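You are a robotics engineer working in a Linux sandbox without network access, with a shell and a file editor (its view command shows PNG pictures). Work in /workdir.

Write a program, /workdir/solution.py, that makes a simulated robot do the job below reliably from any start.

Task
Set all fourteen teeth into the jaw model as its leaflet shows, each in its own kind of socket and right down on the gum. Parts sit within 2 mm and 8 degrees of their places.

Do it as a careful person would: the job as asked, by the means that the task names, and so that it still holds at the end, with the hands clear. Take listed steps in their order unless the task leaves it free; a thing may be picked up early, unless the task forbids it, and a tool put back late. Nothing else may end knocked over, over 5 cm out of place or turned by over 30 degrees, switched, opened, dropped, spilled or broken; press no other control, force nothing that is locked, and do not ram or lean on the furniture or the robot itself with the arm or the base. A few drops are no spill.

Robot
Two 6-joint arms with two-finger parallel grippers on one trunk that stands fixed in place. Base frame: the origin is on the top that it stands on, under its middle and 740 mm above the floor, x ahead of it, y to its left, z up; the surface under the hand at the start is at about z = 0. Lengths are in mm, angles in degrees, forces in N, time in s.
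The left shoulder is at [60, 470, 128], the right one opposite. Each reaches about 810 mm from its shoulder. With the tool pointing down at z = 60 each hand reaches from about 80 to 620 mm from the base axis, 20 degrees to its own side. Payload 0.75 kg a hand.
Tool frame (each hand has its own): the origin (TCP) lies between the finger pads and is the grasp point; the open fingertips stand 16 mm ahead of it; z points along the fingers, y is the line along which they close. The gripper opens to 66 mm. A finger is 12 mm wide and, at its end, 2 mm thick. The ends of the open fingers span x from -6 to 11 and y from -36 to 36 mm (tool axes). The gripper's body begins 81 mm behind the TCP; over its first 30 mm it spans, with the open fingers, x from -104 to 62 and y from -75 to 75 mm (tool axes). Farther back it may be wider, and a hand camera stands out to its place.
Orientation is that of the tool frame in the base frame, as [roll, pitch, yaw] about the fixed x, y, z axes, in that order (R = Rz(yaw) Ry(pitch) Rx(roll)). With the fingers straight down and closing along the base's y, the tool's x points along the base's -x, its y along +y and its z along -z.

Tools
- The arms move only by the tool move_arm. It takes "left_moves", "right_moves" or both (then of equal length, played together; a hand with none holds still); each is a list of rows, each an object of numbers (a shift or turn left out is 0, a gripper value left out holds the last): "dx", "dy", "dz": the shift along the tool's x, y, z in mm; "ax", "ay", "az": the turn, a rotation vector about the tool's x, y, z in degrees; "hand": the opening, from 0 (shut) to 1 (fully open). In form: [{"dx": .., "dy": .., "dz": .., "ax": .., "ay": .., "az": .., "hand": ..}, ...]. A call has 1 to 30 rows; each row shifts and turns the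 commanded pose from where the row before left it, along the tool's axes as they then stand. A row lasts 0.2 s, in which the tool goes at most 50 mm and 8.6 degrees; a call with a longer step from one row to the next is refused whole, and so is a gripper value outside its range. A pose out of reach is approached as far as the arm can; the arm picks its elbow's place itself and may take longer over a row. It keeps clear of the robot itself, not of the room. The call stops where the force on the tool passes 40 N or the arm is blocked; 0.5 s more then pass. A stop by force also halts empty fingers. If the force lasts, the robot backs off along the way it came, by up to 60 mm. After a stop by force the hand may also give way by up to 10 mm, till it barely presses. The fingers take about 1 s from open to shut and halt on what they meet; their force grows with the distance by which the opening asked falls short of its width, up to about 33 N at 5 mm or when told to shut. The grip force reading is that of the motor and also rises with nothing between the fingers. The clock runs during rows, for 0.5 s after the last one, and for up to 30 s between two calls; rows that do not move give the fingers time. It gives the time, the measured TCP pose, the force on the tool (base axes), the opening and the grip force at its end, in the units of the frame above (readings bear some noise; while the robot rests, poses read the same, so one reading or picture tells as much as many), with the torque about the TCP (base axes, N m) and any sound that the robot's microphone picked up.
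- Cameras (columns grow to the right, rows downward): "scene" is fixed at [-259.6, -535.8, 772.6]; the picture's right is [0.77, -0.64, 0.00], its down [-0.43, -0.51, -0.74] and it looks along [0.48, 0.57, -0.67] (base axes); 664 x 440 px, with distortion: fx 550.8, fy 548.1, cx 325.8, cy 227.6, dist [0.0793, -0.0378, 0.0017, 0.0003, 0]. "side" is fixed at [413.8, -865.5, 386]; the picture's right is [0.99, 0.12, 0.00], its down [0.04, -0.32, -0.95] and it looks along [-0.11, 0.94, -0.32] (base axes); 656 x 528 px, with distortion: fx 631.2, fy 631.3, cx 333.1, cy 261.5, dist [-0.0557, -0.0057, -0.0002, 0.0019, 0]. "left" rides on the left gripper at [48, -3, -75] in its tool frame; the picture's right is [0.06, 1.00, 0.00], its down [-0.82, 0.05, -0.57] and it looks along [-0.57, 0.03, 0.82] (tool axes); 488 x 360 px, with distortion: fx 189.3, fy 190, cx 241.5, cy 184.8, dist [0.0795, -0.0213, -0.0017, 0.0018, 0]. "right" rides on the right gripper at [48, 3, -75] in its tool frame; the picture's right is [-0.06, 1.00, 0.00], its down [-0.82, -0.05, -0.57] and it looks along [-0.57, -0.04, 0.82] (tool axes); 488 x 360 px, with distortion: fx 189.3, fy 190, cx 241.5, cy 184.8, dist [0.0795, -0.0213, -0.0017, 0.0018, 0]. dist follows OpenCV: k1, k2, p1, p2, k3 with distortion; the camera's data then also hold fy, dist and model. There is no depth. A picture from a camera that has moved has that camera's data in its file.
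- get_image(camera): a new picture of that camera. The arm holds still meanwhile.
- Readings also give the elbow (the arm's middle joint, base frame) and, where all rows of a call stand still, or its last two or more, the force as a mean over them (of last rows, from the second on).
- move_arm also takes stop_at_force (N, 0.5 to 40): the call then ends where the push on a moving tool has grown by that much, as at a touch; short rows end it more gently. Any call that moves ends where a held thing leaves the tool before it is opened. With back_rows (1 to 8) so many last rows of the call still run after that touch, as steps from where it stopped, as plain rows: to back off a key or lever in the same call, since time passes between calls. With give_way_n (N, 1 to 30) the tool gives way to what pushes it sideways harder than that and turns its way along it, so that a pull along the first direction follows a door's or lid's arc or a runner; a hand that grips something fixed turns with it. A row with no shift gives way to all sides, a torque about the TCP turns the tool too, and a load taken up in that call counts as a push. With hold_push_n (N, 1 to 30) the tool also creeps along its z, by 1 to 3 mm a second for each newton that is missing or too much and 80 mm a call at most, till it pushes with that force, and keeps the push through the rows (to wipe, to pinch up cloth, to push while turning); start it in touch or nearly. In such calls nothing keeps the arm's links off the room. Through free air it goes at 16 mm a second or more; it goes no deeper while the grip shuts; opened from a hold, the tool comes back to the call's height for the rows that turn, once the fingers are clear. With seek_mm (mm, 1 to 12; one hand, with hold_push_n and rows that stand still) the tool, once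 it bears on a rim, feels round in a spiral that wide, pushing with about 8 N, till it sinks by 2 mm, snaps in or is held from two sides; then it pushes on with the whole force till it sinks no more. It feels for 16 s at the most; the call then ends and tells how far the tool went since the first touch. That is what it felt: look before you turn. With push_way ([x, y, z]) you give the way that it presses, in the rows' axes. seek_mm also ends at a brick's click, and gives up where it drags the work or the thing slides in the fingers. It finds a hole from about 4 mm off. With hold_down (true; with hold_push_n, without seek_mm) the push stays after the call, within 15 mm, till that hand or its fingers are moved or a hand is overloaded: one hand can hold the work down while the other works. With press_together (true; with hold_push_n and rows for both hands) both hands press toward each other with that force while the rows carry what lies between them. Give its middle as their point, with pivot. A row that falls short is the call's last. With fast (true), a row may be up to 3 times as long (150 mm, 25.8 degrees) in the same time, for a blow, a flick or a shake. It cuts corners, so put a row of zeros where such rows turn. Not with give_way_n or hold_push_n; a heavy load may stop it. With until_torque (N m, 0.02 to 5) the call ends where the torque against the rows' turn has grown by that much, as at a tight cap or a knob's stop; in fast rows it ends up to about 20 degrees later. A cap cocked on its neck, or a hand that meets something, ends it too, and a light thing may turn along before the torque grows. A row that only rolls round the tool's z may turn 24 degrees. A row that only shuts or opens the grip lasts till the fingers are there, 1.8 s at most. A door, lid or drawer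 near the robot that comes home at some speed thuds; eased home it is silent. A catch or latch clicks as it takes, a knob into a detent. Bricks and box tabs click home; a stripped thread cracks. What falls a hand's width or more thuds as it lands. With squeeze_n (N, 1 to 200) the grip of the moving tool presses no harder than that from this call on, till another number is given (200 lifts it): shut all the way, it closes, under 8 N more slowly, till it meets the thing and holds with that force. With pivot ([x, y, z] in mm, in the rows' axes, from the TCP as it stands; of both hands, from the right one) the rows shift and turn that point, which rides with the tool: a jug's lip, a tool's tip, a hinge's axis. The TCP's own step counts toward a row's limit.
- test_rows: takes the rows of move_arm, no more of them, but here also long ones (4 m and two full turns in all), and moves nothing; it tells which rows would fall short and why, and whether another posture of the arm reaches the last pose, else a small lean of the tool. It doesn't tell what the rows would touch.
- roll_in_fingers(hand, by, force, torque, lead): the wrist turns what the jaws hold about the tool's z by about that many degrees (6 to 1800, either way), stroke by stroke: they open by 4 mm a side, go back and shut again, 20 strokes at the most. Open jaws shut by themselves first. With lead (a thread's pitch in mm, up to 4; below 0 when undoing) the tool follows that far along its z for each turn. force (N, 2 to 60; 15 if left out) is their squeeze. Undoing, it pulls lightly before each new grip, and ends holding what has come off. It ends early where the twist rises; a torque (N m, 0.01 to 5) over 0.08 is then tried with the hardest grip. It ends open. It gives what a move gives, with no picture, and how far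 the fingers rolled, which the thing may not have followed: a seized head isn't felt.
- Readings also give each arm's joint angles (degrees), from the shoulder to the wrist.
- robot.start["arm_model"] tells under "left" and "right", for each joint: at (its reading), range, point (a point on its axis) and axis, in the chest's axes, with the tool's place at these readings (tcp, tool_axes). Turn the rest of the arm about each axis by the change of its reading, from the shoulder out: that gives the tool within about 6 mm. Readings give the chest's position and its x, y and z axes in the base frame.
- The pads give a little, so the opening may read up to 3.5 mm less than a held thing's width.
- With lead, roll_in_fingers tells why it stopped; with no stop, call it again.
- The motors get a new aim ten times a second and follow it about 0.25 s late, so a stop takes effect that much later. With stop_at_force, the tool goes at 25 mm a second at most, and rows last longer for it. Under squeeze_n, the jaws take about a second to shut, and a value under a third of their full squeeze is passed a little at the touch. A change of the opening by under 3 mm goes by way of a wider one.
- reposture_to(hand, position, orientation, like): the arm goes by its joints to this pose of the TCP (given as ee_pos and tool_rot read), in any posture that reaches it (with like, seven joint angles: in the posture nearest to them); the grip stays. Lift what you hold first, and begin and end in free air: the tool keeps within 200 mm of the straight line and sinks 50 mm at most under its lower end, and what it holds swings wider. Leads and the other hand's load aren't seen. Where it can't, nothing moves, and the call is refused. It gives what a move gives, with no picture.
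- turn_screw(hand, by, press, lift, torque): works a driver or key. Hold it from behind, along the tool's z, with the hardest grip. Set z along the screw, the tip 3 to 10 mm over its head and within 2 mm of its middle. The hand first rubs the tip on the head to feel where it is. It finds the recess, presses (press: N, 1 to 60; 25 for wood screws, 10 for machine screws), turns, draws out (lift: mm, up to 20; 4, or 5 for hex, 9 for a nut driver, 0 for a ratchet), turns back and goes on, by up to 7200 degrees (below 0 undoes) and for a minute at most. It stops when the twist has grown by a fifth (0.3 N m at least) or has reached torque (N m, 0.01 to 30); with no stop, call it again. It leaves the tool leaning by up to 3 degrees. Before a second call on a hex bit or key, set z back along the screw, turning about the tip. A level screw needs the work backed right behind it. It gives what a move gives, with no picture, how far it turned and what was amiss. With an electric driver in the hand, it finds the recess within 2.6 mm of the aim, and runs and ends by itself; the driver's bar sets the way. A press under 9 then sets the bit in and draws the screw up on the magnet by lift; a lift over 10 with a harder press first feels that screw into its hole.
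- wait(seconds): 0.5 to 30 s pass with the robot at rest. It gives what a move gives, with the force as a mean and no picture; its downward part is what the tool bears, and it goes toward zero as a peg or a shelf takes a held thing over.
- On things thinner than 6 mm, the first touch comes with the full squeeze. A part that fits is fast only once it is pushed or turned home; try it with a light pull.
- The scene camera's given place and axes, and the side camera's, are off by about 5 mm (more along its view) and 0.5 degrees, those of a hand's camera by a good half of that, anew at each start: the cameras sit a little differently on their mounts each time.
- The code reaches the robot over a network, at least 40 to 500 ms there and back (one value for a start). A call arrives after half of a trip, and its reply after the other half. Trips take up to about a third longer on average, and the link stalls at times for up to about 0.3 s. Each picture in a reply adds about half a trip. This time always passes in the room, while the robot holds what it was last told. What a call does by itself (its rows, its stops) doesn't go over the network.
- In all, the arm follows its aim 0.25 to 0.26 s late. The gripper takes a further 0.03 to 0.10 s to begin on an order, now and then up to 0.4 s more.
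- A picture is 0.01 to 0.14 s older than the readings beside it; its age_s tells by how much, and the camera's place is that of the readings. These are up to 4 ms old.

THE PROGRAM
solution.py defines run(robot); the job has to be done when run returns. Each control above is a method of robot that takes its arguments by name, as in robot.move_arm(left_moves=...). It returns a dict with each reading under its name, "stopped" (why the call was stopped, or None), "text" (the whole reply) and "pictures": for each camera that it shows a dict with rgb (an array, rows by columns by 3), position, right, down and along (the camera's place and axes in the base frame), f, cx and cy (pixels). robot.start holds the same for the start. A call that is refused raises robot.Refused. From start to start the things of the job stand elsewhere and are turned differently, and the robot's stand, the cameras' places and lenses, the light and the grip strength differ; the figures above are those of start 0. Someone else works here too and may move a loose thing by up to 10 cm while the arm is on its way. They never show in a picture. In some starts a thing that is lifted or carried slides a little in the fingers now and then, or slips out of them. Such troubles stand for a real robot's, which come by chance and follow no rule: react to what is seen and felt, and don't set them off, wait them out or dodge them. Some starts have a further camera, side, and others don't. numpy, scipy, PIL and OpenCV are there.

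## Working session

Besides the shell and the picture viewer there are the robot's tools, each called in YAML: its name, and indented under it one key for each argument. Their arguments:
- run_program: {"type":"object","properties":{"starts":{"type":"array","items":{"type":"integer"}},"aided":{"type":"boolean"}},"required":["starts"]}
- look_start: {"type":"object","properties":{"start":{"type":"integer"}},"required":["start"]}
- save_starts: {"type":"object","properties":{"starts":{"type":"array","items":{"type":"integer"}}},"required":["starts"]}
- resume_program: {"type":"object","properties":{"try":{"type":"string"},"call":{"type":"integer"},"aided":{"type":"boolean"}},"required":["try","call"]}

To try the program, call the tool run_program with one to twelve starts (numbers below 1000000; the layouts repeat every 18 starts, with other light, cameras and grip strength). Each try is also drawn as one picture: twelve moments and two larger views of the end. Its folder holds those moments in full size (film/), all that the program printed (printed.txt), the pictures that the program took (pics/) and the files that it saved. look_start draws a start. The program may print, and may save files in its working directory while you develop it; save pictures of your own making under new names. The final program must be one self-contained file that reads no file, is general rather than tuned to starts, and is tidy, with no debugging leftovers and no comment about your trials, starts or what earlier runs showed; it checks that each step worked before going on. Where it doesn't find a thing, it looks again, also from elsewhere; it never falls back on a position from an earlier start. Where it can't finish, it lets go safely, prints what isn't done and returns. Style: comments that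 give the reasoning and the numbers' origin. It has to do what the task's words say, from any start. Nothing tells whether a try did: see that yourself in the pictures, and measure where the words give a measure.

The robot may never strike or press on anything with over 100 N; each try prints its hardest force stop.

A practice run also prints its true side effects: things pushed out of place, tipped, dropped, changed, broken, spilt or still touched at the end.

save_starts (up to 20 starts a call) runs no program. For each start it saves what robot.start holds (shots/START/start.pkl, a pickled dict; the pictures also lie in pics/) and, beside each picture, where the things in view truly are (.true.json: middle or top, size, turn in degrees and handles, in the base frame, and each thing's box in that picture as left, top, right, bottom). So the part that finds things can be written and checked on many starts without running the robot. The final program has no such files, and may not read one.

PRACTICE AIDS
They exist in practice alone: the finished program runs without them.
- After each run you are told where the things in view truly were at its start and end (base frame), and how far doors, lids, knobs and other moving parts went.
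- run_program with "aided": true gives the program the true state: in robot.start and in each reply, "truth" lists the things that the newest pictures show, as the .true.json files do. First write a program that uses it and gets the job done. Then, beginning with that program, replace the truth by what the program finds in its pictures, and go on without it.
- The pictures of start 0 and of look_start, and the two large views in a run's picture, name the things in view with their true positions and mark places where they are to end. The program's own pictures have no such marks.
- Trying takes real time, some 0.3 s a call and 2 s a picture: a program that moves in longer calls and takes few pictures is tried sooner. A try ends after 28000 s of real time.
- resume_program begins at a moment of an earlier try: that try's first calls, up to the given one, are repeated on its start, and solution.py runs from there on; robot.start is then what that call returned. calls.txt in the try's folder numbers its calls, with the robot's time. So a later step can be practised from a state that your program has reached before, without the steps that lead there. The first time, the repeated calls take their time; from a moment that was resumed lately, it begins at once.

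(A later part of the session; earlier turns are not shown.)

```bash
cd /workdir && grep -h ' press' runs/023_start*/log.txt | head -40; cat src/a_head.py
```

```text
[200]  press 12 1.6 [0.48 1.35 0.  ] [-1.4 -4.5 17. ]
[206]  press 13 1.6 [ 1.1  -0.78  0.71] [-2.7  4.4 17.4]
[593]  press 8 1.6 [ 0.48 -0.74 -0.62] [ 3.6 -5.8 14.5]
[598]  press 9 1.6 [ 0.52 -0.54 -0.6 ] [-5.2  8.  16.1]
[649]  press 4 1.6 [ 0.49 -0.08 -8.67] [-0.2 -0.4  7.6]
[650] PRINT press the left arm stopped: stopped in row 4 (left hand): the held thing left the tool; the commanded pose is now the measured one
[655]  press 5 1.6 [-0.24 -0.71 -8.24] [-0.7  0.4 11.3]
[656] PRINT press the left arm stopped: stopped in row 5 (left hand): the held thing left the tool; the commanded pose is now the measured one
[777]  press 2 1.6 [ 0.11 -0.67 -4.94] [-4.4  8.6  6.6]
[778] PRINT press the left arm stopped: stopped in row 4 (left hand): the held thing left the tool; the commanded pose is now the measured one
[782]  press 3 1.6 [-0.81 -1.04 -4.82] [-2.1  4.1  7.7]
[177]  press 12 1.6 [-0.22  0.94 -1.06] [ -7.4 -11.6   8. ]
[183]  press 13 1.6 [ 1.2  -0.33 -0.63] [-7.5  8.  16.6]
[585]  press 8 1.6 [-0.38  1.47 -1.93] [-3.5 -6.3  7.8]
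[591]  press 9 1.6 [-0.12  0.07 -1.51] [-6.6  9.5 15.2]
[646]  press 4 1.6 [  0.26   1.2  -10.93] [ 1.  -2.2  8.1]
[647] PRINT press the left arm stopped: stopped in row 4 (left hand): the held thing left the tool; the commanded pose is now the measured one
[652]  press 5 1.6 [-0.6  -0.34 -9.96] [-2.5  3.4  6.3]
[653] PRINT press the left arm stopped: stopped in row 5 (left hand): the held thing left the tool; the commanded pose is now the measured one
[895]  press 2 1.6 [ 0.49 -0.28 -5.71] [-3.1  7.2  9. ]
[896] PRINT press the left arm stopped: stopped in row 4 (left hand): the held thing left the tool; the commanded pose is now the measured one
[900]  press 3 1.6 [-0.15 -0.25 -5.21] [-2.2  3.   7.5]
[380]  press 12 1.6 [ 0.37  0.15 -0.04] [-1.4 -5.6 17.7]
[386]  press 13 1.6 [ 0.34 -0.11  1.28] [-5.5 -7.8 17.2]
[506]  press 8 1.6 [-0.49 -0.47 -0.42] [-2.2  3.5 14.8]
[512]  press 9 1.6 [ 0.94 -0.17 -0.87] [-5.1  8.1  8. ]
[568]  press 4 1.6 [-0.28 -0.58 -5.45] [-1.9  2.2  9.9]
[571] PRINT press the left arm stopped: stopped in row 13 (left hand): the held thing left the tool; the commanded pose is now the measured one
[728]  press 2 1.6 [ 0.23 -0.65 -4.93] [-3.7  5.5  9.2]
[731] PRINT press the left arm stopped: stopped in row 5 (left hand): the held thing left the tool; the commanded pose is now the measured one
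[176]  press 12 1.6 [0.17 0.29 0.37] [-5.5 -9.7 16.9]
[182]  press 13 1.6 [ 0.45 -1.02 -0.25] [-5.4  8.9 14.6]
[302]  press 8 1.6 [ 1.27  0.15 -1.09] [-4.1 12.3 10.1]
[307]  press 9 1.6 [ 0.46 -0.03 -1.31] [-4.2  8.1 14.9]
[360]  press 4 1.6 [ 0.16  0.98 -4.98] [-0.3  0.8 12.2]
[361] PRINT press the right arm stopped: stopped in row 4 (right hand): the held thing left the tool; the commanded pose is now the measured one
[366]  press 5 1.6 [ -0.33  -0.66 -10.03] [ -2.8 -11.7   2.5]
[723]  press 2 1.6 [ 0.34 -0.69 -4.36] [-1.1 -2.7  8.5]
[728]  press 3 1.6 [ 0.03  0.35 -3.91] [-1.5 -3.8  7.6]
"""Set the fourteen teeth into the jaw model, in the order of its leaflet.

The readings of the arms are millimetres and degrees off, so everything that
has to fit is measured with the hand cameras, by laying the outlines of known
shapes (jaw, teeth, fingers) over the edges in a picture.

Lengths are in mm and angles in degrees. A pose is a 4 x 4 matrix; unless
said otherwise it is given in the base frame, whose z = 0 is the table.
"""
import contextlib
import copy
import functools
import itertools

import cv2
import numpy as np
from scipy.interpolate import CubicSpline, PchipInterpolator
from scipy.optimize import least_squares
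from scipy.spatial import ConvexHull, cKDTree
from scipy.spatial.transform import Rotation


class Trouble(Exception):
    """A step did not work; the caller looks again and tries anew."""


# ---------------------------------------------------------------- geometry

def pose(shift=(0, 0, 0), turn=(0, 0, 0)):
    """The pose with this origin, turned by this rotation vector."""
    result = np.eye(4)
    result[:3, :3] = cv2.Rodrigues(np.radians(np.array(turn, float)))[0]
    result[:3, 3] = shift
    return result


def on_table(x, y, yaw=0, z=0):
    return pose((x, y, z), (0, 0, yaw))


def inverse(frame):
    result = np.eye(4)
    result[:3, :3] = frame[:3, :3].T
    result[:3, 3] = -frame[:3, 3] @ frame[:3, :3]
    return result


def carry(frame, points):
    """Points given in a frame's own axes, as seen from outside."""
    return np.asarray(points, float) @ frame[:3, :3].T + frame[:3, 3]


def shifted(frame, by):
    return pose(by) @ frame


def offset(start, end):
    """Shift and rotation vector from one pose to another, in the first one's axes."""
    step = inverse(start) @ end
    return np.r_[step[:3, 3], np.degrees(cv2.Rodrigues(step[:3, :3])[0].ravel())]


def unit(vectors):
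    return vectors / (np.linalg.norm(vectors, axis=-1, keepdims=True) + 1e-12)


def grid(*axes):
    """All combinations of the given coordinates, one point to a row."""
    return np.stack(np.meshgrid(*axes, indexing="ij"), -1).reshape(-1, len(axes)).astype(float)


def inside_outline(corners, points):
    """Which points lie, seen from above, within the corners' convex hull."""
    edges = ConvexHull(corners[:, :2]).equations
    return (points[..., :2] @ edges[:, :2].T + edges[:, 2]).max(-1) < 0


def planes_of(corners):
    """The faces of the corners' convex hull: outward normal and offset, one to a row."""
    return np.unique(ConvexHull(corners).equations.round(6), axis=0)


def outside_by(planes, points):
    """About how far each point lies outside a convex body; below zero it is inside."""
    return (points @ planes[:, :3].T + planes[:, 3]).max(1)


def tool_pose(place, yaw=0, tilt=0, roll=0):
    """Fingers down, then turned about the vertical, the tool's y and its x.

    A positive tilt raises the camera's side of the hand."""
    return (pose(place, (0, 0, yaw)) @ pose(turn=(0, 180 + tilt, 0))
            @ pose(turn=(roll, 0, 0)))


# -------------------------------------------------------------- kinematics

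# Link lengths and joint ranges are those of the robot's arm model, less some
# room for the joints' zero errors. For fine work the ranges are narrower: near
# a stretched elbow or a straight wrist a small step of the tool is a large one
# of the joints, and their friction spoils it.
SHOULDER = {"left": np.array([60, 470, 128.0]), "right": np.array([60, -470, 128.0])}
UPPER_ARM, FOREARM, WRIST_TO_TCP = np.hypot(300, 60), 300.0, 199.7
ELBOW_BEND = np.degrees(np.arctan2(60, 300))
TRAVEL_RANGE = np.array([[-160, -98, 24, -125, 12, -169], [160, 66, 170, 125, 121, 169]])
WORK_RANGE = np.array([[-150, -95, 36, -110, 18, -164], [150, 63, 165, 110, 118, 164]])


def about_z(angle):
    c, s = np.cos(np.radians(angle)), np.sin(np.radians(angle))
    return np.array([[c, -s, 0], [s, c, 0], [0, 0, 1]])


def about_y(angle):
    c, s = np.cos(np.radians(angle)), np.sin(np.radians(angle))
    return np.array([[c, 0, s], [0, 1, 0], [-s, 0, c]])


def elbow_at(side, joints):
    return SHOULDER[side] + UPPER_ARM * about_z(joints[0]) @ about_y(joints[1] + ELBOW_BEND)[:, 2]


def forward(side, joints):
    """The tool's pose at these six joint angles."""
    forearm = about_z(joints[0]) @ about_y(joints[1] + joints[2])
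    tool = np.eye(4)
    tool[:3, :3] = forearm @ about_z(joints[3]) @ about_y(joints[4]) @ about_z(joints[5])
    tool[:3, 3] = elbow_at(side, joints) + FOREARM * forearm[:, 2] + WRIST_TO_TCP * tool[:3, 2]
    return tool


def solve_joints(side, tool):
    """The elbow-up joint angles for a tool pose; a stretched arm if it is too far."""
    wrist = tool[:3, 3] - WRIST_TO_TCP * tool[:3, 2] - SHOULDER[side]
    span = np.linalg.norm(wrist)
    squares = UPPER_ARM ** 2 - FOREARM ** 2
    cosines = [wrist[2] / span, (span ** 2 + squares) / (2 * UPPER_ARM * span),
               (span ** 2 - squares) / (2 * FOREARM * span)]
    slope, at_shoulder, at_wrist = np.degrees(np.arccos(np.clip(cosines, -1, 1)))
    waist = np.degrees(np.arctan2(wrist[1], wrist[0]))
    shoulder = slope - at_shoulder - ELBOW_BEND
    hand = (about_z(waist) @ about_y(slope + at_wrist)).T @ tool[:3, :3]
    hand_angles = np.degrees([np.arctan2(hand[1, 2], hand[0, 2]),
                              np.arccos(np.clip(hand[2, 2], -1, 1)),
                              np.arctan2(hand[2, 1], -hand[2, 0])])
    return np.r_[waist, shoulder, slope + at_wrist - shoulder, hand_angles]


def within(limits, joints):
    return bool(np.all(joints >= limits[0]) and np.all(joints <= limits[1]))
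```

```bash
cd /workdir && sed -n 1,48p runs/023_start1020/log.txt | cut -c1-200; ls runs/023_start1020 | head; grep -n -E "PRINT" runs/023_start1020/log.txt | cut -c1-200
```

```text
[3] mount 0.9363734749834686 [1.04 1.   1.02]
[6] mount 0.9902864321600373 [1.02 1.   0.99]
[8]  seek jaw [300.   0.  45.] True (0.98, 320, array([-30.23,  30.12,   1.82,  -0.43,   1.1 , -91.28]))
[10] right (0.96, 319, array([-4.11, 19.95,  1.38, -1.67,  0.17,  0.06]))
[12] right (0.97, 374, array([-9.43, 38.16,  0.26,  0.06,  0.38, -1.22]))
[14] right (0.98, 393, array([-9.99, 39.87,  1.5 ,  1.45,  0.45, -1.53]))
[17] left (0.93, 326, array([-16.89,  13.02,  -1.64,  -2.89,  -1.35,   9.44]))
[19] left (0.94, 313, array([ 0.45, -1.63,  0.  , -0.39, -0.15, -0.2 ]))
[21] left (0.94, 311, array([ 0.51,  0.5 , -0.04, -0.22, -0.45, -0.18]))
[23] left (0.94, 339, array([ 0.38, -0.14,  0.1 , -0.04, -0.34, -0.08]))
[25] left (0.95, 343, array([-0.03, -0.12, -0.32, -0.03,  0.24,  0.16]))
[27] left (0.93, 300, array([-0.74, -0.24, -0.76, -0.15,  0.16,  0.18]))
[30] right (0.9, 272, array([-2.32, -1.67, -0.08, -0.13,  0.45,  0.21]))
[32] right (0.93, 325, array([-0.69, -0.52,  0.89, -0.29,  0.24, -0.06]))
[34] right (0.94, 312, array([ 0.04, -1.08,  0.03, -0.3 ,  0.16,  0.01]))
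[34] misses [ 0.33  0.45  0.52  0.67  0.73  0.76  0.81  0.82  1.06  1.19  1.19 35.5 ]
[34] leaflet [497.  18.] 0.0
[36]  scan right [ 270. -225.   20.] True 272 72
[38]  scan right [ 480. -345.   20.] True 200 35
[40]  scan right [ 150. -105.   20.] True 165 47
[42]  scan right [ 120. -375.   20.] True 118 27
[44]  scan right [420. -75.  20.] True 91 24
[46]  scan right [ 90. -45.  20.] True 67 15
[48]  scan right [ 480. -285.   20.] True 52 12
[50]  scan right [  60. -195.   20.] True 40 8
[50]  scan right [ 570. -405.   20.] False 32 6
[52]  scan right [ 390. -435.   20.] True 26 5
[54]  scan right [ 210. -435.   20.] True 21 6
[57]  scan left [270. 225.  20.] True 264 61
[59]  scan left [150. 345.  20.] True 203 43
[61]  scan left [480. 375.  20.] True 160 36
[63]  scan left [120.  75.  20.] True 124 28
[65]  scan left [330. 375.  20.] True 96 24
[67]  scan left [450. 105.  20.] True 72 19
[69]  scan left [ 90. 405.  20.] True 53 16
[71]  scan left [ 60. 135.  20.] True 37 8
[73]  scan left [390. 165.  20.] True 29 8
[75]  scan left [150. 135.  20.] True 21 4
[75] survey 20 leaflet [497.  15.] 2.0 14 [('m', 456, 268, 0.95), ('m', 283, 368, 0.94), ('m', 452, 20, 0.95), ('m', 26, 138, 0.93), ('p', 225, 182, 0.95), ('p', 417, 366, 0.95), ('p', 92, 16, 0.94), 
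[75] == molar [283.42 367.91  22.79] t 113.0
[77]  examine left [283.42 367.91  22.79] (array([281.07, 369.1 ,  25.29]), 0.91, 'tilt', 0) others 1
[77]  plan 0 0.0 left lean 0
[82]  hover 0.96 [ 2.64 -0.08  0.14] [ 0.08 -0.07  0.88]
[83]  stroke [ 0.87 -0.39 -0.35] [0.3 0.2 3.6]
[84]  grip [ 0.87 -0.39 -0.35] 27.0 29.4
[86]  inhand 0.9 [ 0.24  0.02  0.22 -0.02 -0.03  0.39]
[86]  deliver 0 0.4 13 [-75.85  46.69  37.  ]
[89]  inhand 0.84 [-0.14 -0.23  0.28 -0.21  0.29  0.43]
calls.txt
events.pkl
film
film.png
log.txt
pics
printed.txt
rec.pkl
solution.py
src.txt
121:[200] PRINT Trying again: the premolar has slipped out of the fingers.
180:[292] PRINT Trying again: the premolar has slipped out of the fingers.
200:[319] PRINT Trying again: the premolar has slipped out of the fingers.
236:[389] PRINT Trying again: the premolar has slipped out of the fingers.
316:[516] PRINT Trying again: the premolar at [ 218. -305.    9.] is unclear.
395:[647] PRINT press the left arm stopped: stopped in row 4 (left hand): the held thing left the tool; the commanded pose is now the measured one
397:[653] PRINT press the left arm stopped: stopped in row 5 (left hand): the held thing left the tool; the commanded pose is now the measured one
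471:[762] PRINT Trying again: the incisor at [290. 191.   6.] is unclear.
478:[768] PRINT Trying again: no grip fits the incisor at [294. 200.   5.].
486:[777] PRINT Trying again: the fingers came down [ 2. -5. 12.] mm off the incisor.
494:[789] PRINT Trying again: the fingers came down [ 1. -6. 10.] mm off the incisor.
503:[801] PRINT Trying again: the fingers came down [ 4. -9.  4.] mm off the incisor.
559:[896] PRINT press the left arm stopped: stopped in row 4 (left hand): the held thing left the tool; the commanded pose is now the measured one
571:[914] PRINT 14 of 14 teeth are set.
```

```bash
cd /workdir && cat src/k_job.py
```

```text
# ------------------------------------------------------------------ the job

# A tooth may stand 2 mm high. Seated ones are measured to about 1 mm at a
# slant, and to about 2 mm from where the hand is after letting go.
SEATED, SEATED_FROM_ABOVE = 1.5, 2.5


class Job(Workplace):
    def __init__(self, robot):
        super().__init__(robot)
        self.failed = []        # arm and tool pose of each attempt that did not work
        self.doubted = set()    # sockets that have to be looked at before going on
        self.pressed = []       # sockets whose tooth had to be pressed down, once for each time
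        self.down = set()       # sockets whose tooth was last seen to be right down
        self.waiting = None     # the tooth that was last put down to be gripped anew
        self.surveys = 0

    @contextlib.contextmanager
    def attempt(self, side, tool):
        self.failed.append((side, tool))
        yield
        self.failed.pop()

    # ---- taking a tooth

    def fetch(self, tooth, aside=False):
        """Pick a tooth up, either to set it or only to move it aside."""
        tooth.failures += 1
        tooth = self.examine(tooth)
        # With each failure the planner may cut things finer.
        planner = Planner(self.room, tooth, self.failed, min(tooth.failures - 1, 3))
        ways = [] if aside else [0, 1, 2]
        if aside or not tooth.upright:
            # A lying tooth that cannot be had where it is, is first taken into the open.
            ways.insert(3 if tooth.failures % 3 else 0, -1)
        for stops in ways:
            cost, *plan = planner.pick(tooth.pose, stops)
            if plan:
                side, grasp = plan
                log(' plan', stops, round(cost, 1), side, 'lean', round(lean_of(tooth.pose @ grasp)))  #dbg
                with self.attempt(side, tooth.pose @ grasp):
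                    return self.pick_up(self.use(side), tooth, grasp, stops)
        neighbours = [other for other in self.room.loose if other is not tooth and other.apart(tooth) < 70]
        if neighbours and tooth.failures > 1 and not aside:
            return self.fetch(min(neighbours, key=lambda other: other.apart(tooth) + 20 * other.failures), aside=True)
        raise Trouble(f"no grip fits the {tooth.kind.name} at {tooth.place.round()}")

    def pick_up(self, arm, tooth, grasp, stops):
        name, width = tooth.kind.name, tooth.kind.width(inverse(grasp))
        tool, obstacles = tooth.pose @ grasp, self.room.obstacles(skip=tooth)
        way = [solve_joints(arm.side, shifted(tool, (0, 0, z))) for z in (0, 12, 28)]
        play = next((p for p in (16, 12) if all(obstacles.gap(arm.side, q, width + p) > 0 for q in way)), PLAY)
        arm.grip(width + play)
        self.hover(arm, tool)

        # The rehearsal ends just over the tooth, where a picture shares the errors of the grip.
        clear = max(38, tooth.top + 9 - carry(tool, FINGERTIPS)[2])
        arm.rehearse(shifted(tool, (0, 0, clear)), FINGERTIPS, 25, 1.5, learn=0.7)
        picture = arm.look()
        self.room.hide_seated(picture)
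        seen = max((tooth.fitted(picture, 5, 3, (8, 6, 4, 3, 2, 2), shift)
                    for shift in grid([-6, 0, 6], [-6, 0, 6], [0])), key=lambda seen: seen.quality)
        log(' hover', round(seen.quality, 2), seen.place - tooth.place, offset(tooth.pose, seen.pose)[3:])  #dbg
        if seen.quality < min(0.65, tooth.quality - 0.1):
            raise Trouble(f"the {name} is not where it was seen")
        tooth.pose = seen.pose

        tool = tooth.pose @ grasp
        tool = shifted(tool, (0, 0, max(0, 1.5 - carry(tool, hand_corners(arm.opening))[:, 2].min())))
        lower = 0
        for _ in range(2):
            arm.follow(arm.stroke(shifted(tool, (0, 0, -lower)), FINGERTIPS, 30), learn=0.3)
            miss = carry(arm.tool, FINGERTIPS) - carry(tool, FINGERTIPS)
            log(' stroke', miss, arm.force)  #dbg
            # Friction can leave the fingers up to 9 mm high; beyond that they have landed on something.
            if miss[2] > 9 or (miss[2] < 4 and np.linalg.norm(miss[:2]) < 3.5):
                break
            lower = 0.6 * max(0, miss[2])
        if miss[2] > 5 or np.linalg.norm(miss[:2]) > 5:
            raise Trouble(f"the fingers came down {miss.round()} mm off the {name}")
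        arm.grip(0)
        log(' grip', miss, arm.opening, round(width, 1))  #dbg
        # The pads give, so a held tooth reads about 2 mm narrower than it is. In a rough grip it may turn.
        if abs(arm.opening - (width - 2)) > (3.5 if stops >= 0 else 7):
            arm.grip(width + play)
            raise Trouble(f"the fingers missed the {name}")
        self.room.loose.remove(tooth)
        self.load = Load(tooth, arm.tool, stops)
        self.rise(arm)

    # ---- setting it

    def check_grip(self, arm):
        """Fingers that close much farther than the tooth is wide have lost it."""
        load = self.load
        if arm.reply["stopped"]:
            arm.grip(0)
        if arm.opening < 0.6 * load.kind.width(load.held):
            self.load, self.room.lost_at = None, arm.tool[:3, 3]
            if np.linalg.norm((arm.tool - self.room.jaw)[:2, 3]) < 130:
                self.doubted.update(self.room.empty_sockets(load.kind))
            raise Trouble(f"the {load.kind.name} has slipped out of the fingers")

    def see_load(self, arm):
        """Measure how the tooth sits in the fingers; returns the picture with it masked out."""
        self.check_grip(arm)
        picture = arm.look()
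        self.load.check(picture, arm.tool)
        event('inhand', side=arm.side, tool=arm.tool, camera=picture.camera, kind=self.load.kind.name, gripped=self.load.measured, held=self.load.held, clean=False, opening=arm.opening)  #dbg
        picture.hide(carry(arm.tool @ self.load.held, self.load.kind.solid))
        return picture

    def deliver(self):
        """Take the held tooth to a socket, or else to where it can be gripped anew."""
        arm, load = self.active, self.load
        self.check_grip(arm)
        self.rise(arm)
        load.goes += 1
        if not load.known:
            # Where it stood, the bare table lies behind the tooth and shows its outline best.
            if np.linalg.norm((arm.tool - load.origin)[:2, 3]) > 15:
                self.travel(arm, load.origin)
            before = load.measured  #dbg
            load.measure(arm.look(), arm.tool)
            event('inhand', side=arm.side, tool=arm.tool, camera=arm.tool @ arm.mount, kind=load.kind.name, gripped=before, held=load.held, clean=True, opening=arm.opening)  #dbg
        # A little more is allowed than when the grip was chosen, as no grip is exact.
        planner = Planner(self.room, load.tooth, self.failed, 2 + min(load.tooth.failures - 1, 3))
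        hopeful = load.stops >= 0 and load.misses < 6 and load.goes < 6
        for stops in (0, 1, 2, -1) if hopeful else (-1,):
            cost, *plan = planner.deliver(arm.side, load.held, stops)
            if plan:
                number, place = plan
                log(' deliver', stops, round(cost, 1), number, place[:3, 3])  #dbg
                target = place if number is None else self.room.jaw @ place @ pose((0, 0, -JAW.DEPTH))
                with self.attempt(arm.side, target @ inverse(load.held)):
                    return self.put_down(arm, place) if number is None else self.insert(arm, number, place)
        back = load.origin @ load.held
        return self.put_down(arm, shifted(back, (0, 0, load.tooth.bottom - carry(back, load.kind.solid)[:, 2].min())))

    def let_go(self, arm):
        """The push is taken off first, or the hand would drop as the fingers open."""
        arm.send(arm.aims_for([arm.joints]))
        opening, self.load = self.load.kind.width(self.load.held) + PLAY - 1, None
        arm.grip(opening)
        self.rise(arm)

    def put_down(self, arm, place):
        load, tooth = self.load, Tooth(self.load.kind, place)
        self.hover(arm, place @ inverse(load.held))
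        if load.goes < 8:
            picture = self.see_load(arm)
            picture.hide(carry(arm.tool @ load.held, load.kind.solid), 10)
            for other in find_teeth(picture, self.room, tooth.place, 60):
                if other.quality > 0.8 and other.apart(tooth) < 32:
                    self.room.note(other)
                    raise Trouble("the place for the tooth is taken")
        tool = place @ inverse(load.held)
        arm.rehearse(shifted(tool, (0, 0, 12)), load.foot, 25, 3, learn=0.7)
        # The table's height is known to 2 mm, so the push goes a little farther.
        arm.push(arm.stroke(tool, load.foot, 16), load.foot, 3)
        tooth.pose = arm.tool @ load.held
        tooth.oddity = 0 if tooth.upright else 2
        tooth.failures = load.tooth.failures - (load.stops > 0 and load.goes < 4)
        log(' put down', offset(place, tooth.pose), arm.force)  #dbg
        self.room.loose.append(tooth)
        self.waiting = tooth
        self.let_go(arm)

    def insert(self, arm, number, socket):
        """Tooth and socket are measured in the same picture, so that its errors cancel."""
        load, room, jaw = self.load, self.room, self.room.jaw

        def over(height, aside=0):
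            return shifted(jaw @ socket, (0, 0, height)) @ inverse(load.held) @ pose((aside, 0, 0))

        def root():
            return offset(jaw @ socket, arm.tool @ load.held)

        self.hover(arm, over(0))
        jaw = self.sight_jaw(self.see_load(arm), socket)
        arm.follow(arm.stroke(over(8), load.foot, 25), learn=0.7)
        # The chamfers take up 2 mm. Along the tool's x the camera judges least well,
        # with a bias of 0.8 mm, so after a miss the aim is moved to either side.
        for aside in (-0.8, -2.2, 0.6):
            jaw = self.sight_jaw(self.see_load(arm), socket, jaw)
            arm.rehearse(over(5, aside), load.foot, 16, 1)
            log('  rehearse', root())  #dbg
            arm.push(arm.stroke(over(0, aside), load.foot, 16), load.foot, 7)
            log('  push', root(), arm.force)  #dbg
            if -5.5 < root()[2] < -1.2:     # on the chamfers, which need more to draw the hand in
                arm.push([], load.foot, 5)
                log('  push2', root(), arm.force)  #dbg
            if root()[2] < -5.5:
                break
            log('  MISS')  #dbg
            load.misses += 1
            arm.follow(arm.straight_up([6, 12]), row_mm=8, learn=0)
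        else:
            load.known = False
            raise Trouble(f"the {load.kind.name} does not go into its socket")

        # Under load the arm bends, so it has to go about a millimetre deeper than the tooth.
        arm.push(arm.straight_up(-(JAW.DEPTH + 1 + root()[2]) * np.array([0.25, 0.5, 0.75, 1])), load.foot, 3)
        log('  home', root(), arm.force)  #dbg
        if root()[2] > 0.5 - JAW.DEPTH:
            arm.push([], load.foot, 5)
            log('  home2', root(), arm.force)  #dbg
        if root()[2] > 5 - JAW.DEPTH or np.linalg.norm(root()[:2]) > 5:
            load.known = False
            raise Trouble(f"the {load.kind.name} sticks in its socket")
        event('seated', number=number, socket=socket, mouth=jaw @ socket, held=load.held, side=arm.side, tool=arm.tool)  #dbg
        room.filled.add(number)
        self.doubted.add(number)
        self.let_go(arm)
        picture = arm.look()
        height = find_seated(picture, self.sight_jaw(picture, socket), number, room.filled)
        log('  confirm', number, height)  #dbg
        if height is not None and height < SEATED_FROM_ABOVE:
            self.doubted.remove(number)
            self.down.add(number)

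    def press(self, number, height):
        """Push a tooth down with the fingertips astride its top."""
        opening, obstacles = 5, self.room.obstacles(skip=number)
        top = JAW.seat(self.room.jaw, number) @ pose((0, 0, JAW.sockets[number][0].height + height))
        for tilt, side, yaw in itertools.product((0, 15, -15, 30, -30), self.sides(), (0, 180)):
            tool = top @ tool_pose((0, 0, 0), yaw, tilt) @ pose(-FINGERTIPS)
            joints = solve_joints(side, tool)
            if within(WORK_RANGE, joints) and obstacles.gap(side, joints, opening) > 0:
                arm = self.use(side)
                arm.grip(opening)
                self.hover(arm, tool)
                arm.rehearse(shifted(tool, (0, 0, 6)), FINGERTIPS, 16, 1.5, learn=0.7)
                arm.push(arm.stroke(tool, FINGERTIPS, 16), FINGERTIPS, height + 8)
                log(' press', number, height, carry(arm.tool, FINGERTIPS) - top[:3, 3], arm.force)  #dbg
                return self.rise(arm)

    def settle_doubts(self):
        """Enter what the doubted sockets show, and press down what stands high."""
        room, heights = self.room, self.inspect(self.doubted)
        self.down, self.doubted = self.down - self.doubted, set()
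        for number, height in heights.items():
            if height > JAW.DEPTH - 4:      # no tooth, or one that has not got past the chamfers
                if number in room.filled:
                    print(f"A {JAW.sockets[number][0].name} is not in its socket.")
                    room.filled.remove(number)
                    room.lost_at = JAW.seat(room.jaw, number)[:3, 3]
                continue
            room.filled.add(number)
            if height <= SEATED:
                self.down.add(number)
            elif self.pressed.count(number) < 2:
                self.doubted.add(number)
        for number in sorted(self.doubted):
            self.pressed.append(number)
            self.press(number, heights[number])

    # ---- the whole job

    def choose(self, kind):
        """First a tooth that waits to be gripped anew or lies on the gum, then those far out."""
        teeth = sorted((tooth for tooth in self.room.loose if tooth.kind is kind), key=lambda tooth: -tooth.trust)
        return min(teeth[:len(self.room.empty_sockets(kind))], default=None, key=lambda tooth: (
            tooth.failures, tooth is not self.waiting, tooth.bottom < JAW.TOP - 10,
            -abs(tooth.place[1] - self.room.jaw[1, 3])))

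    def step(self, kind):
        """Do the next thing toward filling the sockets of one kind; False if there is none."""
        room = self.room
        if self.load:
            self.deliver()
            return True
        self.rise(self.active)
        if self.doubted:
            self.settle_doubts()
        elif room.lost_at is not None:
            point, room.lost_at = room.lost_at, None
            self.search(point)
        elif tooth := self.choose(kind):
            log('==', kind.name, tooth.place, 't', self.active.reply['time_s'])  #dbg
            self.fetch(tooth)
        elif room.empty_sockets(kind) and self.surveys < 6:
            self.surveys += 1
            self.doubted.update(room.empty_sockets(kind))
            self.settle_doubts()
            if room.empty_sockets(kind):
                self.survey(vary=100)
        else:
            return False
        return True

    def fill(self, kind):
        """If all goes well, a tooth takes two to six steps."""
        for _ in range(10 + 12 * len(self.room.empty_sockets(kind))):
            try:
                if not self.step(kind):
                    return
            except Trouble as trouble:
                print(f"Trying again: {trouble}.")

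    def insist(self, action, tries):
        for _ in range(tries):
            try:
                action()
                return True
            except Trouble as trouble:
                print(f"Trying again: {trouble}.")
        return False

    def clear_away(self):
        if self.load:
            self.load.stops = -1
            self.deliver()
        self.park(self.active)

    def work(self):
        if self.insist(self.prepare, 4):
            for _ in range(3):
                for kind in KINDS:
                    self.fill(kind)
                # A last look at every socket: later work may have disturbed earlier.
                self.doubted = set(range(len(JAW.sockets)))
                self.fill(KINDS[-1])
                if len(self.down) == len(JAW.sockets):
                    break
        self.insist(self.clear_away, 10)
        for number, (kind, _) in enumerate(JAW.sockets):
            if number not in self.down:
                state = "is not seen to be right down" if number in self.room.filled else "is not set"
                print(f"Not done: the {kind.name} for socket {number + 1} {state}.")
        print(f"{len(self.down)} of {len(JAW.sockets)} teeth are set.")


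def run(robot):
    Job(robot).work()
```

```bash
cd /workdir && cat src/f_calib.py src/j_place.py
```

```text
def calibrate(arms, sightings, jaw, mounts):
    """Find the joints' zero errors, the cameras' mounts and the jaw's place.

    A sighting holds an arm, its read angles and its camera's pose in the jaw's
    frame. mounts are the cameras' poses as measured against the fingers."""
    zero_spread = np.array([1.2, 0.5, 0.5, 3, 3, 3])      # degrees, as the arms come
    mount_spread = np.array([0.4, 0.4, 0.3, 0.2, 0.2, 0.1])
    sighting_spread = np.array([0.7, 0.7, 0.7, 0.2, 0.2, 0.2])

    def unpack(values):
        parts = dict(zip(arms, values[3:].reshape(len(arms), 2, 6)))
        return (jaw @ on_table(*values[:3]),
                {arm: part[0] * zero_spread for arm, part in parts.items()},
                {arm: mounts[arm] @ pose(*(part[1] * mount_spread).reshape(2, 3))
                 for arm, part in parts.items()})

    def errors(values):
        place, zero, mount = unpack(values)
        misses = np.array([offset(forward(arm.side, read + zero[arm]) @ mount[arm], place @ camera)
                           for arm, read, camera in sightings]) / sighting_spread
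        # A sighting that fits none of the others is damped instead of believed.
        misses /= (1 + np.mean(misses ** 2, 1, keepdims=True) / 6) ** 0.4
        return np.r_[values[:3] / 20, values[3:], misses.ravel()]

    jaw, zero, mount = unpack(least_squares(errors, np.zeros(3 + 12 * len(arms)), max_nfev=15).x)
    for arm in arms:
        arm.zero, arm.mount = zero[arm], mount[arm]
    return jaw


# ------------------------------------------------ getting about and looking

class Workplace:
    """The two arms in the room. One at a time is out over the table."""

    # Out of the other arm's way, and high over whatever stands at the table's ends.
    PARK = {"left": (230, 455, 200), "right": (230, -455, 200)}

    def __init__(self, robot):
        self.robot = robot
        self.arms = {side: Arm(robot, side) for side in SHOULDER}
        self.active = self.arms["right"]
        self.load = None        # what the active arm's fingers hold
        self.room = Room(on_table(300, 0))      # the search begins mid-way between the arms
        self.dice = np.random.default_rng(0)

    def corners(self, arm):
        corners = hand_corners(arm.opening)
        if self.load and arm is self.active:
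            corners = np.vstack([corners, carry(self.load.held, self.load.kind.solid)])
        return corners

    def rise(self, arm):
        """Straight up to travel height, and a little more, as the arm then sags."""
        height = TRAVEL_HEIGHT - carry(arm.tool, self.corners(arm))[:, 2].min()
        if height > 4:
            arm.follow(arm.straight_up(np.linspace(0, height + 10, 5)[1:]), row_mm=20, learn=0)

    def travel(self, arm, tool):
        """Go to travel height over a pose; False if there is no way."""
        corners = self.corners(arm)
        goal = solve_joints(arm.side, at_travel_height(tool, corners))
        way = self.room.obstacles().route(arm.side, arm.joints, goal, arm.opening, corners, self.dice)
        if way:
            arm.follow(way)
        return bool(way)

    def hover(self, arm, tool):
        if not self.travel(arm, tool):
            raise Trouble(f"the {arm.side} arm finds no way there")

    def park(self, arm):
        home = tool_pose(self.PARK[arm.side])
        if np.linalg.norm(offset(arm.tool, home)) > 25:
            self.rise(arm)
            self.hover(arm, home)

    def use(self, side):
        if self.active.side != side:
            self.park(self.active)
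            self.active = self.arms[side]
        return self.active

    def sides(self, point=None):
        """Both arms: first the one on the point's side, or else the active one."""
        first = self.active.side if point is None else "left" if point[1] > 0 else "right"
        return sorted(self.arms, key=lambda side: side != first)

    def look_at(self, arm, point, spot, dislike, skip=None):
        """A picture taken with the point at this spot of the tool frame, or None.

        The nearest upright posture is preferred. dislike gives a further
        cost, in degrees of lean, for each place that the camera could have."""
        if arm.opening < 60 and not self.load:
            arm.grip(66)
        obstacles, in_the_way = self.room.obstacles(), self.room.obstacles(skip)
        corners, views = self.corners(arm), []
        for turn in grid(np.arange(0, 360, 20), [-30, -15, 0, 15, 30], [-20, 0, 20]):
            tool = at_travel_height(tool_pose(point, *turn) @ pose(-np.array(spot)), corners)
            joints, eye = solve_joints(arm.side, tool), (tool @ arm.mount)[:3, 3]
            if within(WORK_RANGE, joints):
                cost = np.abs(joints - arm.joints).max() / 3 + np.linalg.norm(turn[1:]) + dislike(eye)
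                views.append((cost, tool, joints, eye))
        free = (tool for _, tool, joints, eye in sorted(views, key=lambda view: view[0])
                if obstacles.gap(arm.side, joints, arm.opening) > 8 and not in_the_way.hides(eye, point))
        return arm.look() if any(self.travel(arm, tool) for tool in itertools.islice(free, 8)) else None

    def at_random(self, most):
        """A dislike that brings in other postures than the nearest."""
        return lambda eye: self.dice.uniform(0, most)

    def tune_camera(self, arm):
        """The camera's white balance, and its true pose on the hand from where it sees the fingers.

        They are black and show against the table, but not against every part of it."""
        arm.gains = arm.gains * grey_gains(arm.look())
        for shift in ((0, 0, 0), (-60, 0, 0), (40, 0, 30)):
            if any(shift):
                self.hover(arm, shifted(arm.tool, shift))
            picture = arm.look()
            picture.unmask()
            fit = Fit(picture, Fingers(arm.opening), arm.tool, (4, 4, 4, 0.35, 0.35, 0.35),
                      (20, 20, 12, 8, 4, 2, 2), pivot=picture.camera)
            log('mount', fit.share, arm.gains)  #dbg
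            if fit.share > 0.7:
                arm.mount = inverse(fit.pose) @ picture.camera
                return

    def seek_jaw(self):
        """Look for the jaw from high up: where it was taken to be, then farther and farther off."""
        arm, room = self.active, self.room
        self.rise(arm)
        for spread in range(0, 200, 25):
            point = room.jaw[:3, 3] + [*self.dice.uniform(-spread, spread, 2), 45]
            picture = self.look_at(arm, point, (-90, 0, 140), self.at_random(spread))
            if picture and self.load:
                picture.hide(carry(arm.tool @ self.load.held, self.load.kind.solid))
            fit = picture and find_jaw(picture, on_table(*point[:2]), 200, 180, room.filled)
            log(' seek jaw', point, bool(picture), fit and (round(fit.share, 2), round(fit.count), offset(room.jaw, fit.pose)))  #dbg
            if fit:
                room.jaw = on_table(*fit.pose[:2, 3], yaw_of(fit.pose))
                return
        raise Trouble("the jaw is not to be found")

    def calibrate_arms(self):
        """Each arm looks at the jaw from six postures. Returns the pictures.

        One arm looks both first and last, so that it shows if the jaw is moved meanwhile."""
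        mounts = {arm: arm.mount for arm in self.arms.values()}
        sightings, pictures = [], []
        first, second = self.sides()
        for side in np.repeat([first, second, second, first], 3):
            arm = self.use(side)
            for _ in range(5):
                spot = self.dice.uniform((-40, -35, 75), (15, 35, 140))
                picture = self.look_at(arm, self.room.jaw[:3, 3] + [0, 0, 45], spot, self.at_random(300))
                fit = picture and find_jaw(picture, self.room.jaw, 60, 15)
                log(side, fit and (round(fit.share, 2), round(fit.count), offset(self.room.jaw, fit.pose)))  #dbg
                if fit:
                    break
            else:
                raise Trouble(f"the {side} camera hardly sees the jaw")
            sightings.append((arm, arm.read, inverse(fit.pose) @ picture.camera))
            pictures.append(picture)
            self.room.jaw = calibrate(list(mounts), sightings, self.room.jaw, mounts)
        misses = []
        for picture, (arm, read, camera) in zip(pictures, sightings):
            picture.camera = self.room.jaw @ camera
            misses.append(np.linalg.norm(picture.eye - (forward(arm.side, read + arm.zero) @ arm.mount)[:3, 3]))
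        log('misses', np.sort(misses))  #dbg
        # Sound sightings agree to about 2 mm.
        if sum(miss > 4.5 for miss in misses) > 1:
            raise Trouble("the sightings of the jaw do not agree")
        return pictures

    def prepare(self):
        """Calibrate cameras and arms, and find what stands on the table."""
        for arm in self.arms.values():
            self.park(arm)
            self.tune_camera(arm)
        self.seek_jaw()
        self.room = Room(self.room.jaw)
        self.room.leaflet = find_leaflet(self.calibrate_arms())
        log('leaflet', self.room.leaflet[:2, 3], yaw_of(self.room.leaflet))  #dbg
        self.survey(vary=0)

    def scan(self, side, vary):
        """Pictures that together show an arm's half of the table, each aimed where most is still unseen."""
        arm, pictures = self.use(side), []
        unseen = grid(np.arange(30, 601, 30), np.sign(SHOULDER[side][1]) * np.arange(15, 436, 30), [20])
        x, y, _ = carry(inverse(self.room.leaflet), unseen).T
        unseen = unseen[(x < -15) | (np.abs(y) > Room.LEAFLET + 30)]
        while len(unseen) > 3 and len(pictures) < 10:
            apart = np.linalg.norm(unseen[:, None] - unseen, axis=2)
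            best = np.exp(-(apart / 90) ** 2).sum(1).argmax()
            picture = self.look_at(arm, unseen[best] + [0, 0, 25], (-10, 0, 130), self.at_random(vary))
            done = apart[best] < (20 if picture else 70)
            if picture:
                pictures.append(picture)
                # A tooth is found if all of it shows, at less than 48 degrees from the vertical.
                whole = picture.shows(picture.project(unseen[:, None] + grid([-20, 20], [-20, 20], [0]))).all(1)
                done |= whole & (unit(picture.eye - unseen)[:, 2] > np.cos(np.radians(48)))
            log(' scan', side, unseen[best], bool(picture), len(unseen), done.sum())  #dbg
            unseen = unseen[~done]
        return pictures

    def survey(self, vary):
        """Look over the whole table and list anew what is on it."""
        room = self.room
        pictures = [picture for side in self.sides() for picture in self.scan(side, vary)]
        if len(pictures) < 6:
            raise Trouble("too little of the table can be seen")
        room.leaflet = find_leaflet(pictures)
        for picture in pictures:
            room.hide_leaflet(picture)
        room.racks = find_racks(pictures, room.jaw)
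        room.loose = []
        for picture in pictures:
            for tooth in find_teeth(picture, room):
                room.note(tooth)
        room.keep_likeliest()
        log('survey', len(pictures), 'leaflet', room.leaflet[:2, 3], yaw_of(room.leaflet), len(room.loose), [(t.kind.name[0], *t.place[:2].round().astype(int).tolist(), round(float(t.quality), 2)) for t in room.loose])  #dbg

    def search(self, point):
        """Look round the place where a tooth went missing."""
        for side in self.sides(point):
            pictures = [self.look_at(self.use(side), np.r_[point[:2], 45], (-10, 0, 130), self.at_random(most))
                        for most in (0, 200)]
            for picture in filter(None, pictures):
                for tooth in find_teeth(picture, self.room, point, 200):
                    log(' search', tooth.kind.name, tooth.place, round(tooth.quality, 2))  #dbg
                    self.room.note(tooth)
            if any(pictures):
                return

    def examine(self, tooth):
        """Look at a tooth from near by until its pose is sure, and return it as seen."""
        room, pictures, readings = self.room, [], [tooth]

        def dislike(eye):
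            # Seen too steeply, a molar's crown hides its root.
            steep = unit(eye - tooth.place)[2] > np.cos(np.radians(33))
            return 200 * steep + 60 * room.before_leaflet(eye, tooth.place) + sameness(eye, pictures, tooth.place)

        for side in self.sides(tooth.place):
            while len(pictures) < (4 if len(readings) > 1 else 2):
                picture = self.look_at(self.use(side), tooth.place, (-55, 0, 70), dislike, tooth)
                if not picture:
                    break
                pictures.append(picture)
                found = find_teeth(picture, room, tooth.place, 90)
                seen = min((other for other in found if other.kind is tooth.kind and other.apart(tooth) < 30),
                           key=tooth.apart, default=None)
                log(' examine', side, tooth.place, seen and (seen.place, round(seen.quality, 2), 'tilt', round(180 - lean_of(seen.pose))), 'others', len(found))  #dbg
                for other in found:
                    if other is not seen:
                        room.note(other, keep=tooth)
                if seen and seen.plainly_upright:
                    return room.replace(tooth, seen)
                readings += [seen] + seen.rivals if seen else []
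                if len(pictures) > 1:
                    best, score, lead = best_reading(readings, pictures)
                    log('  best', best.place, 'tilt', round(180 - lean_of(best.pose)), round(score, 2), round(lead, 2))  #dbg
                    # A tooth that stays unclear, as one half hidden does, is at last taken as it fits best.
                    if score > max(0.58, 0.8 - 0.05 * tooth.failures) and (lead > 0.04 or len(pictures) == 4):
                        return room.replace(tooth, best)
        if len(readings) > 1:
            room.replace(tooth, max(readings[1:], key=lambda reading: reading.quality))
            raise Trouble(f"the {tooth.kind.name} at {tooth.place.round()} is unclear")
        room.loose.remove(tooth)
        room.lost_at = tooth.place
        raise Trouble(f"the {tooth.kind.name} at {tooth.place.round()} is gone")

    def sight_jaw(self, picture, spot, guess=None):
        """The jaw's pose as this picture has it, truest at one spot of the jaw.

        guess is the like from a picture near by. The jaw is loose: if it is not
        where it was, it is sought anew and the step fails."""
        room = self.room
        start, spread, reaches = ((room.jaw, (4, 4, 2, 0.6, 0.6, 1.2), (10, 8, 6, 4, 3, 2, 2)) if guess is None
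                                  else (guess, (2, 2, 1, 0.4, 0.4, 0.6), (6, 4, 3, 2, 2)))
        fit = Fit(picture, JAW.holding(room.filled), start, spread, reaches, pivot=start @ spot)
        log(' jaw', round(fit.share, 2), round(fit.count), fit.change, fit.doubt[:3])  #dbg
        # A held molar can hide most of the jaw; the less of it shows, the better that has to fit.
        if fit.share < 0.65 or fit.count < (20 if fit.share > 0.85 else 40):
            self.seek_jaw()
            raise Trouble("the jaw is not where it was")
        there = fit.pose @ spot
        room.jaw = on_table(*there[:2, 3], yaw_of(there), JAW.TOP) @ inverse(spot)
        return fit.pose

    def inspect(self, numbers):
        """How far the teeth in these sockets stand above their seats; infinity for none.

        One sight settles that a socket is empty, or that a tooth which was pushed
        in is down. All else takes a lead of two sights: end-on, a tooth that lies
        across the gum looks like a seated one. Sockets left open are left out."""
        room, sights = self.room, {number: [] for number in numbers}

        def verdict(number):
            heights = [height for height in sights[number] if np.isfinite(height)]
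            lead, set_in = 2 * len(heights) - len(sights[number]), number in room.filled
            if np.inf in sights[number] or lead <= -2 - set_in:
                return np.inf
            return min(heights) if lead >= 2 or (lead == 1 and set_in and min(heights) <= SEATED) else None

        def slanted(eye, number):
            """From above, height shows only as size."""
            return unit(eye - JAW.seat(room.jaw, number)[:3, 3] - [0, 0, 30])[2] < np.cos(np.radians(35))

        for number in sorted(numbers, reverse=True):
            seat, own = JAW.seat(room.jaw, number), []

            def dislike(eye):
                # From across the row no neighbour is in the way.
                across = abs(unit(carry(inverse(seat), eye) - [0, 0, 30])[1])
                return 300 * (not slanted(eye, number)) - 200 * across + sameness(eye, own, seat[:3, 3])

            for side in np.repeat(self.sides(), 2):
                if verdict(number) is not None:
                    break
                picture = self.look_at(self.use(side), seat[:3, 3] + [0, 0, 30], (-70, 0, 85), dislike, number)
                if picture:
                    own.append(picture)
                    jaw = self.sight_jaw(picture, JAW.sockets[number][1])
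                    for other in numbers:
                        if verdict(other) is None and slanted(picture.eye, other):
                            height = find_seated(picture, jaw, other, room.filled)
                            sights[other] += [] if height is None else [height]
                    log(' inspect', side, number, {n: np.round(h, 1).tolist() for n, h in sights.items()})  #dbg
        return {number: verdict(number) for number in numbers if verdict(number) is not None}


def sameness(eye, pictures, point):
    """The cost of looking at a point from nearly where it has been seen already."""
    return 150 * sum(unit(eye - point) @ unit(picture.eye - point) > np.cos(np.radians(30)) for picture in pictures)
```

```bash
cd /workdir && head -20 runs/023_start1020/calls.txt | cut -c1-220; ls runs/023_start1020/pics | head -20; cat show.py
```

```text
1 1.9 s move_arm
2 1.9 s get_image
3 2.0 s get_image
4 3.9 s move_arm
5 3.9 s get_image
6 4.0 s get_image
7 7.5 s move_arm
8 7.6 s get_image
9 10.1 s move_arm
10 10.1 s get_image
11 12.1 s move_arm
12 12.2 s get_image
13 13.8 s move_arm
14 13.8 s get_image
15 18.3 s move_arm
16 22.1 s move_arm
17 22.1 s get_image
18 24.4 s move_arm
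19 24.5 s get_image
20 27.2 s move_arm
000_left.json
000_left.png
000_right.json
000_right.png
000_scene.json
000_scene.png
000_side.json
000_side.png
002_left.json
002_left.png
003_left.json
003_left.png
005_right.json
005_right.png
006_right.json
006_right.png
009_right.json
009_right.png
011_right.json
011_right.png
import sys,rec,tools,cv2,numpy as np,glob
run=glob.glob(f'/workdir/runs/{sys.argv[1]}')[0]; R=rec.read(run+'/rec.pkl'); ims=[]
crop=None; z=1
for a in sys.argv[2:]:
    if a=='c': crop=(slice(130,330),slice(150,340)); z=2.5; continue
    k=int(a); r=rec.unpack(R[k][2]); im=list(r['pictures'].values())[0]['rgb']
    if crop: im=cv2.resize(im[crop],None,fx=z,fy=z,interpolation=cv2.INTER_CUBIC)
    im=im.copy(); cv2.putText(im,a,(5,15),0,.5,(255,255,0),1); ims.append(im)
tools.save('show',tools.grid(ims,3 if len(ims)>4 else 2 if len(ims)==4 else len(ims)))
```

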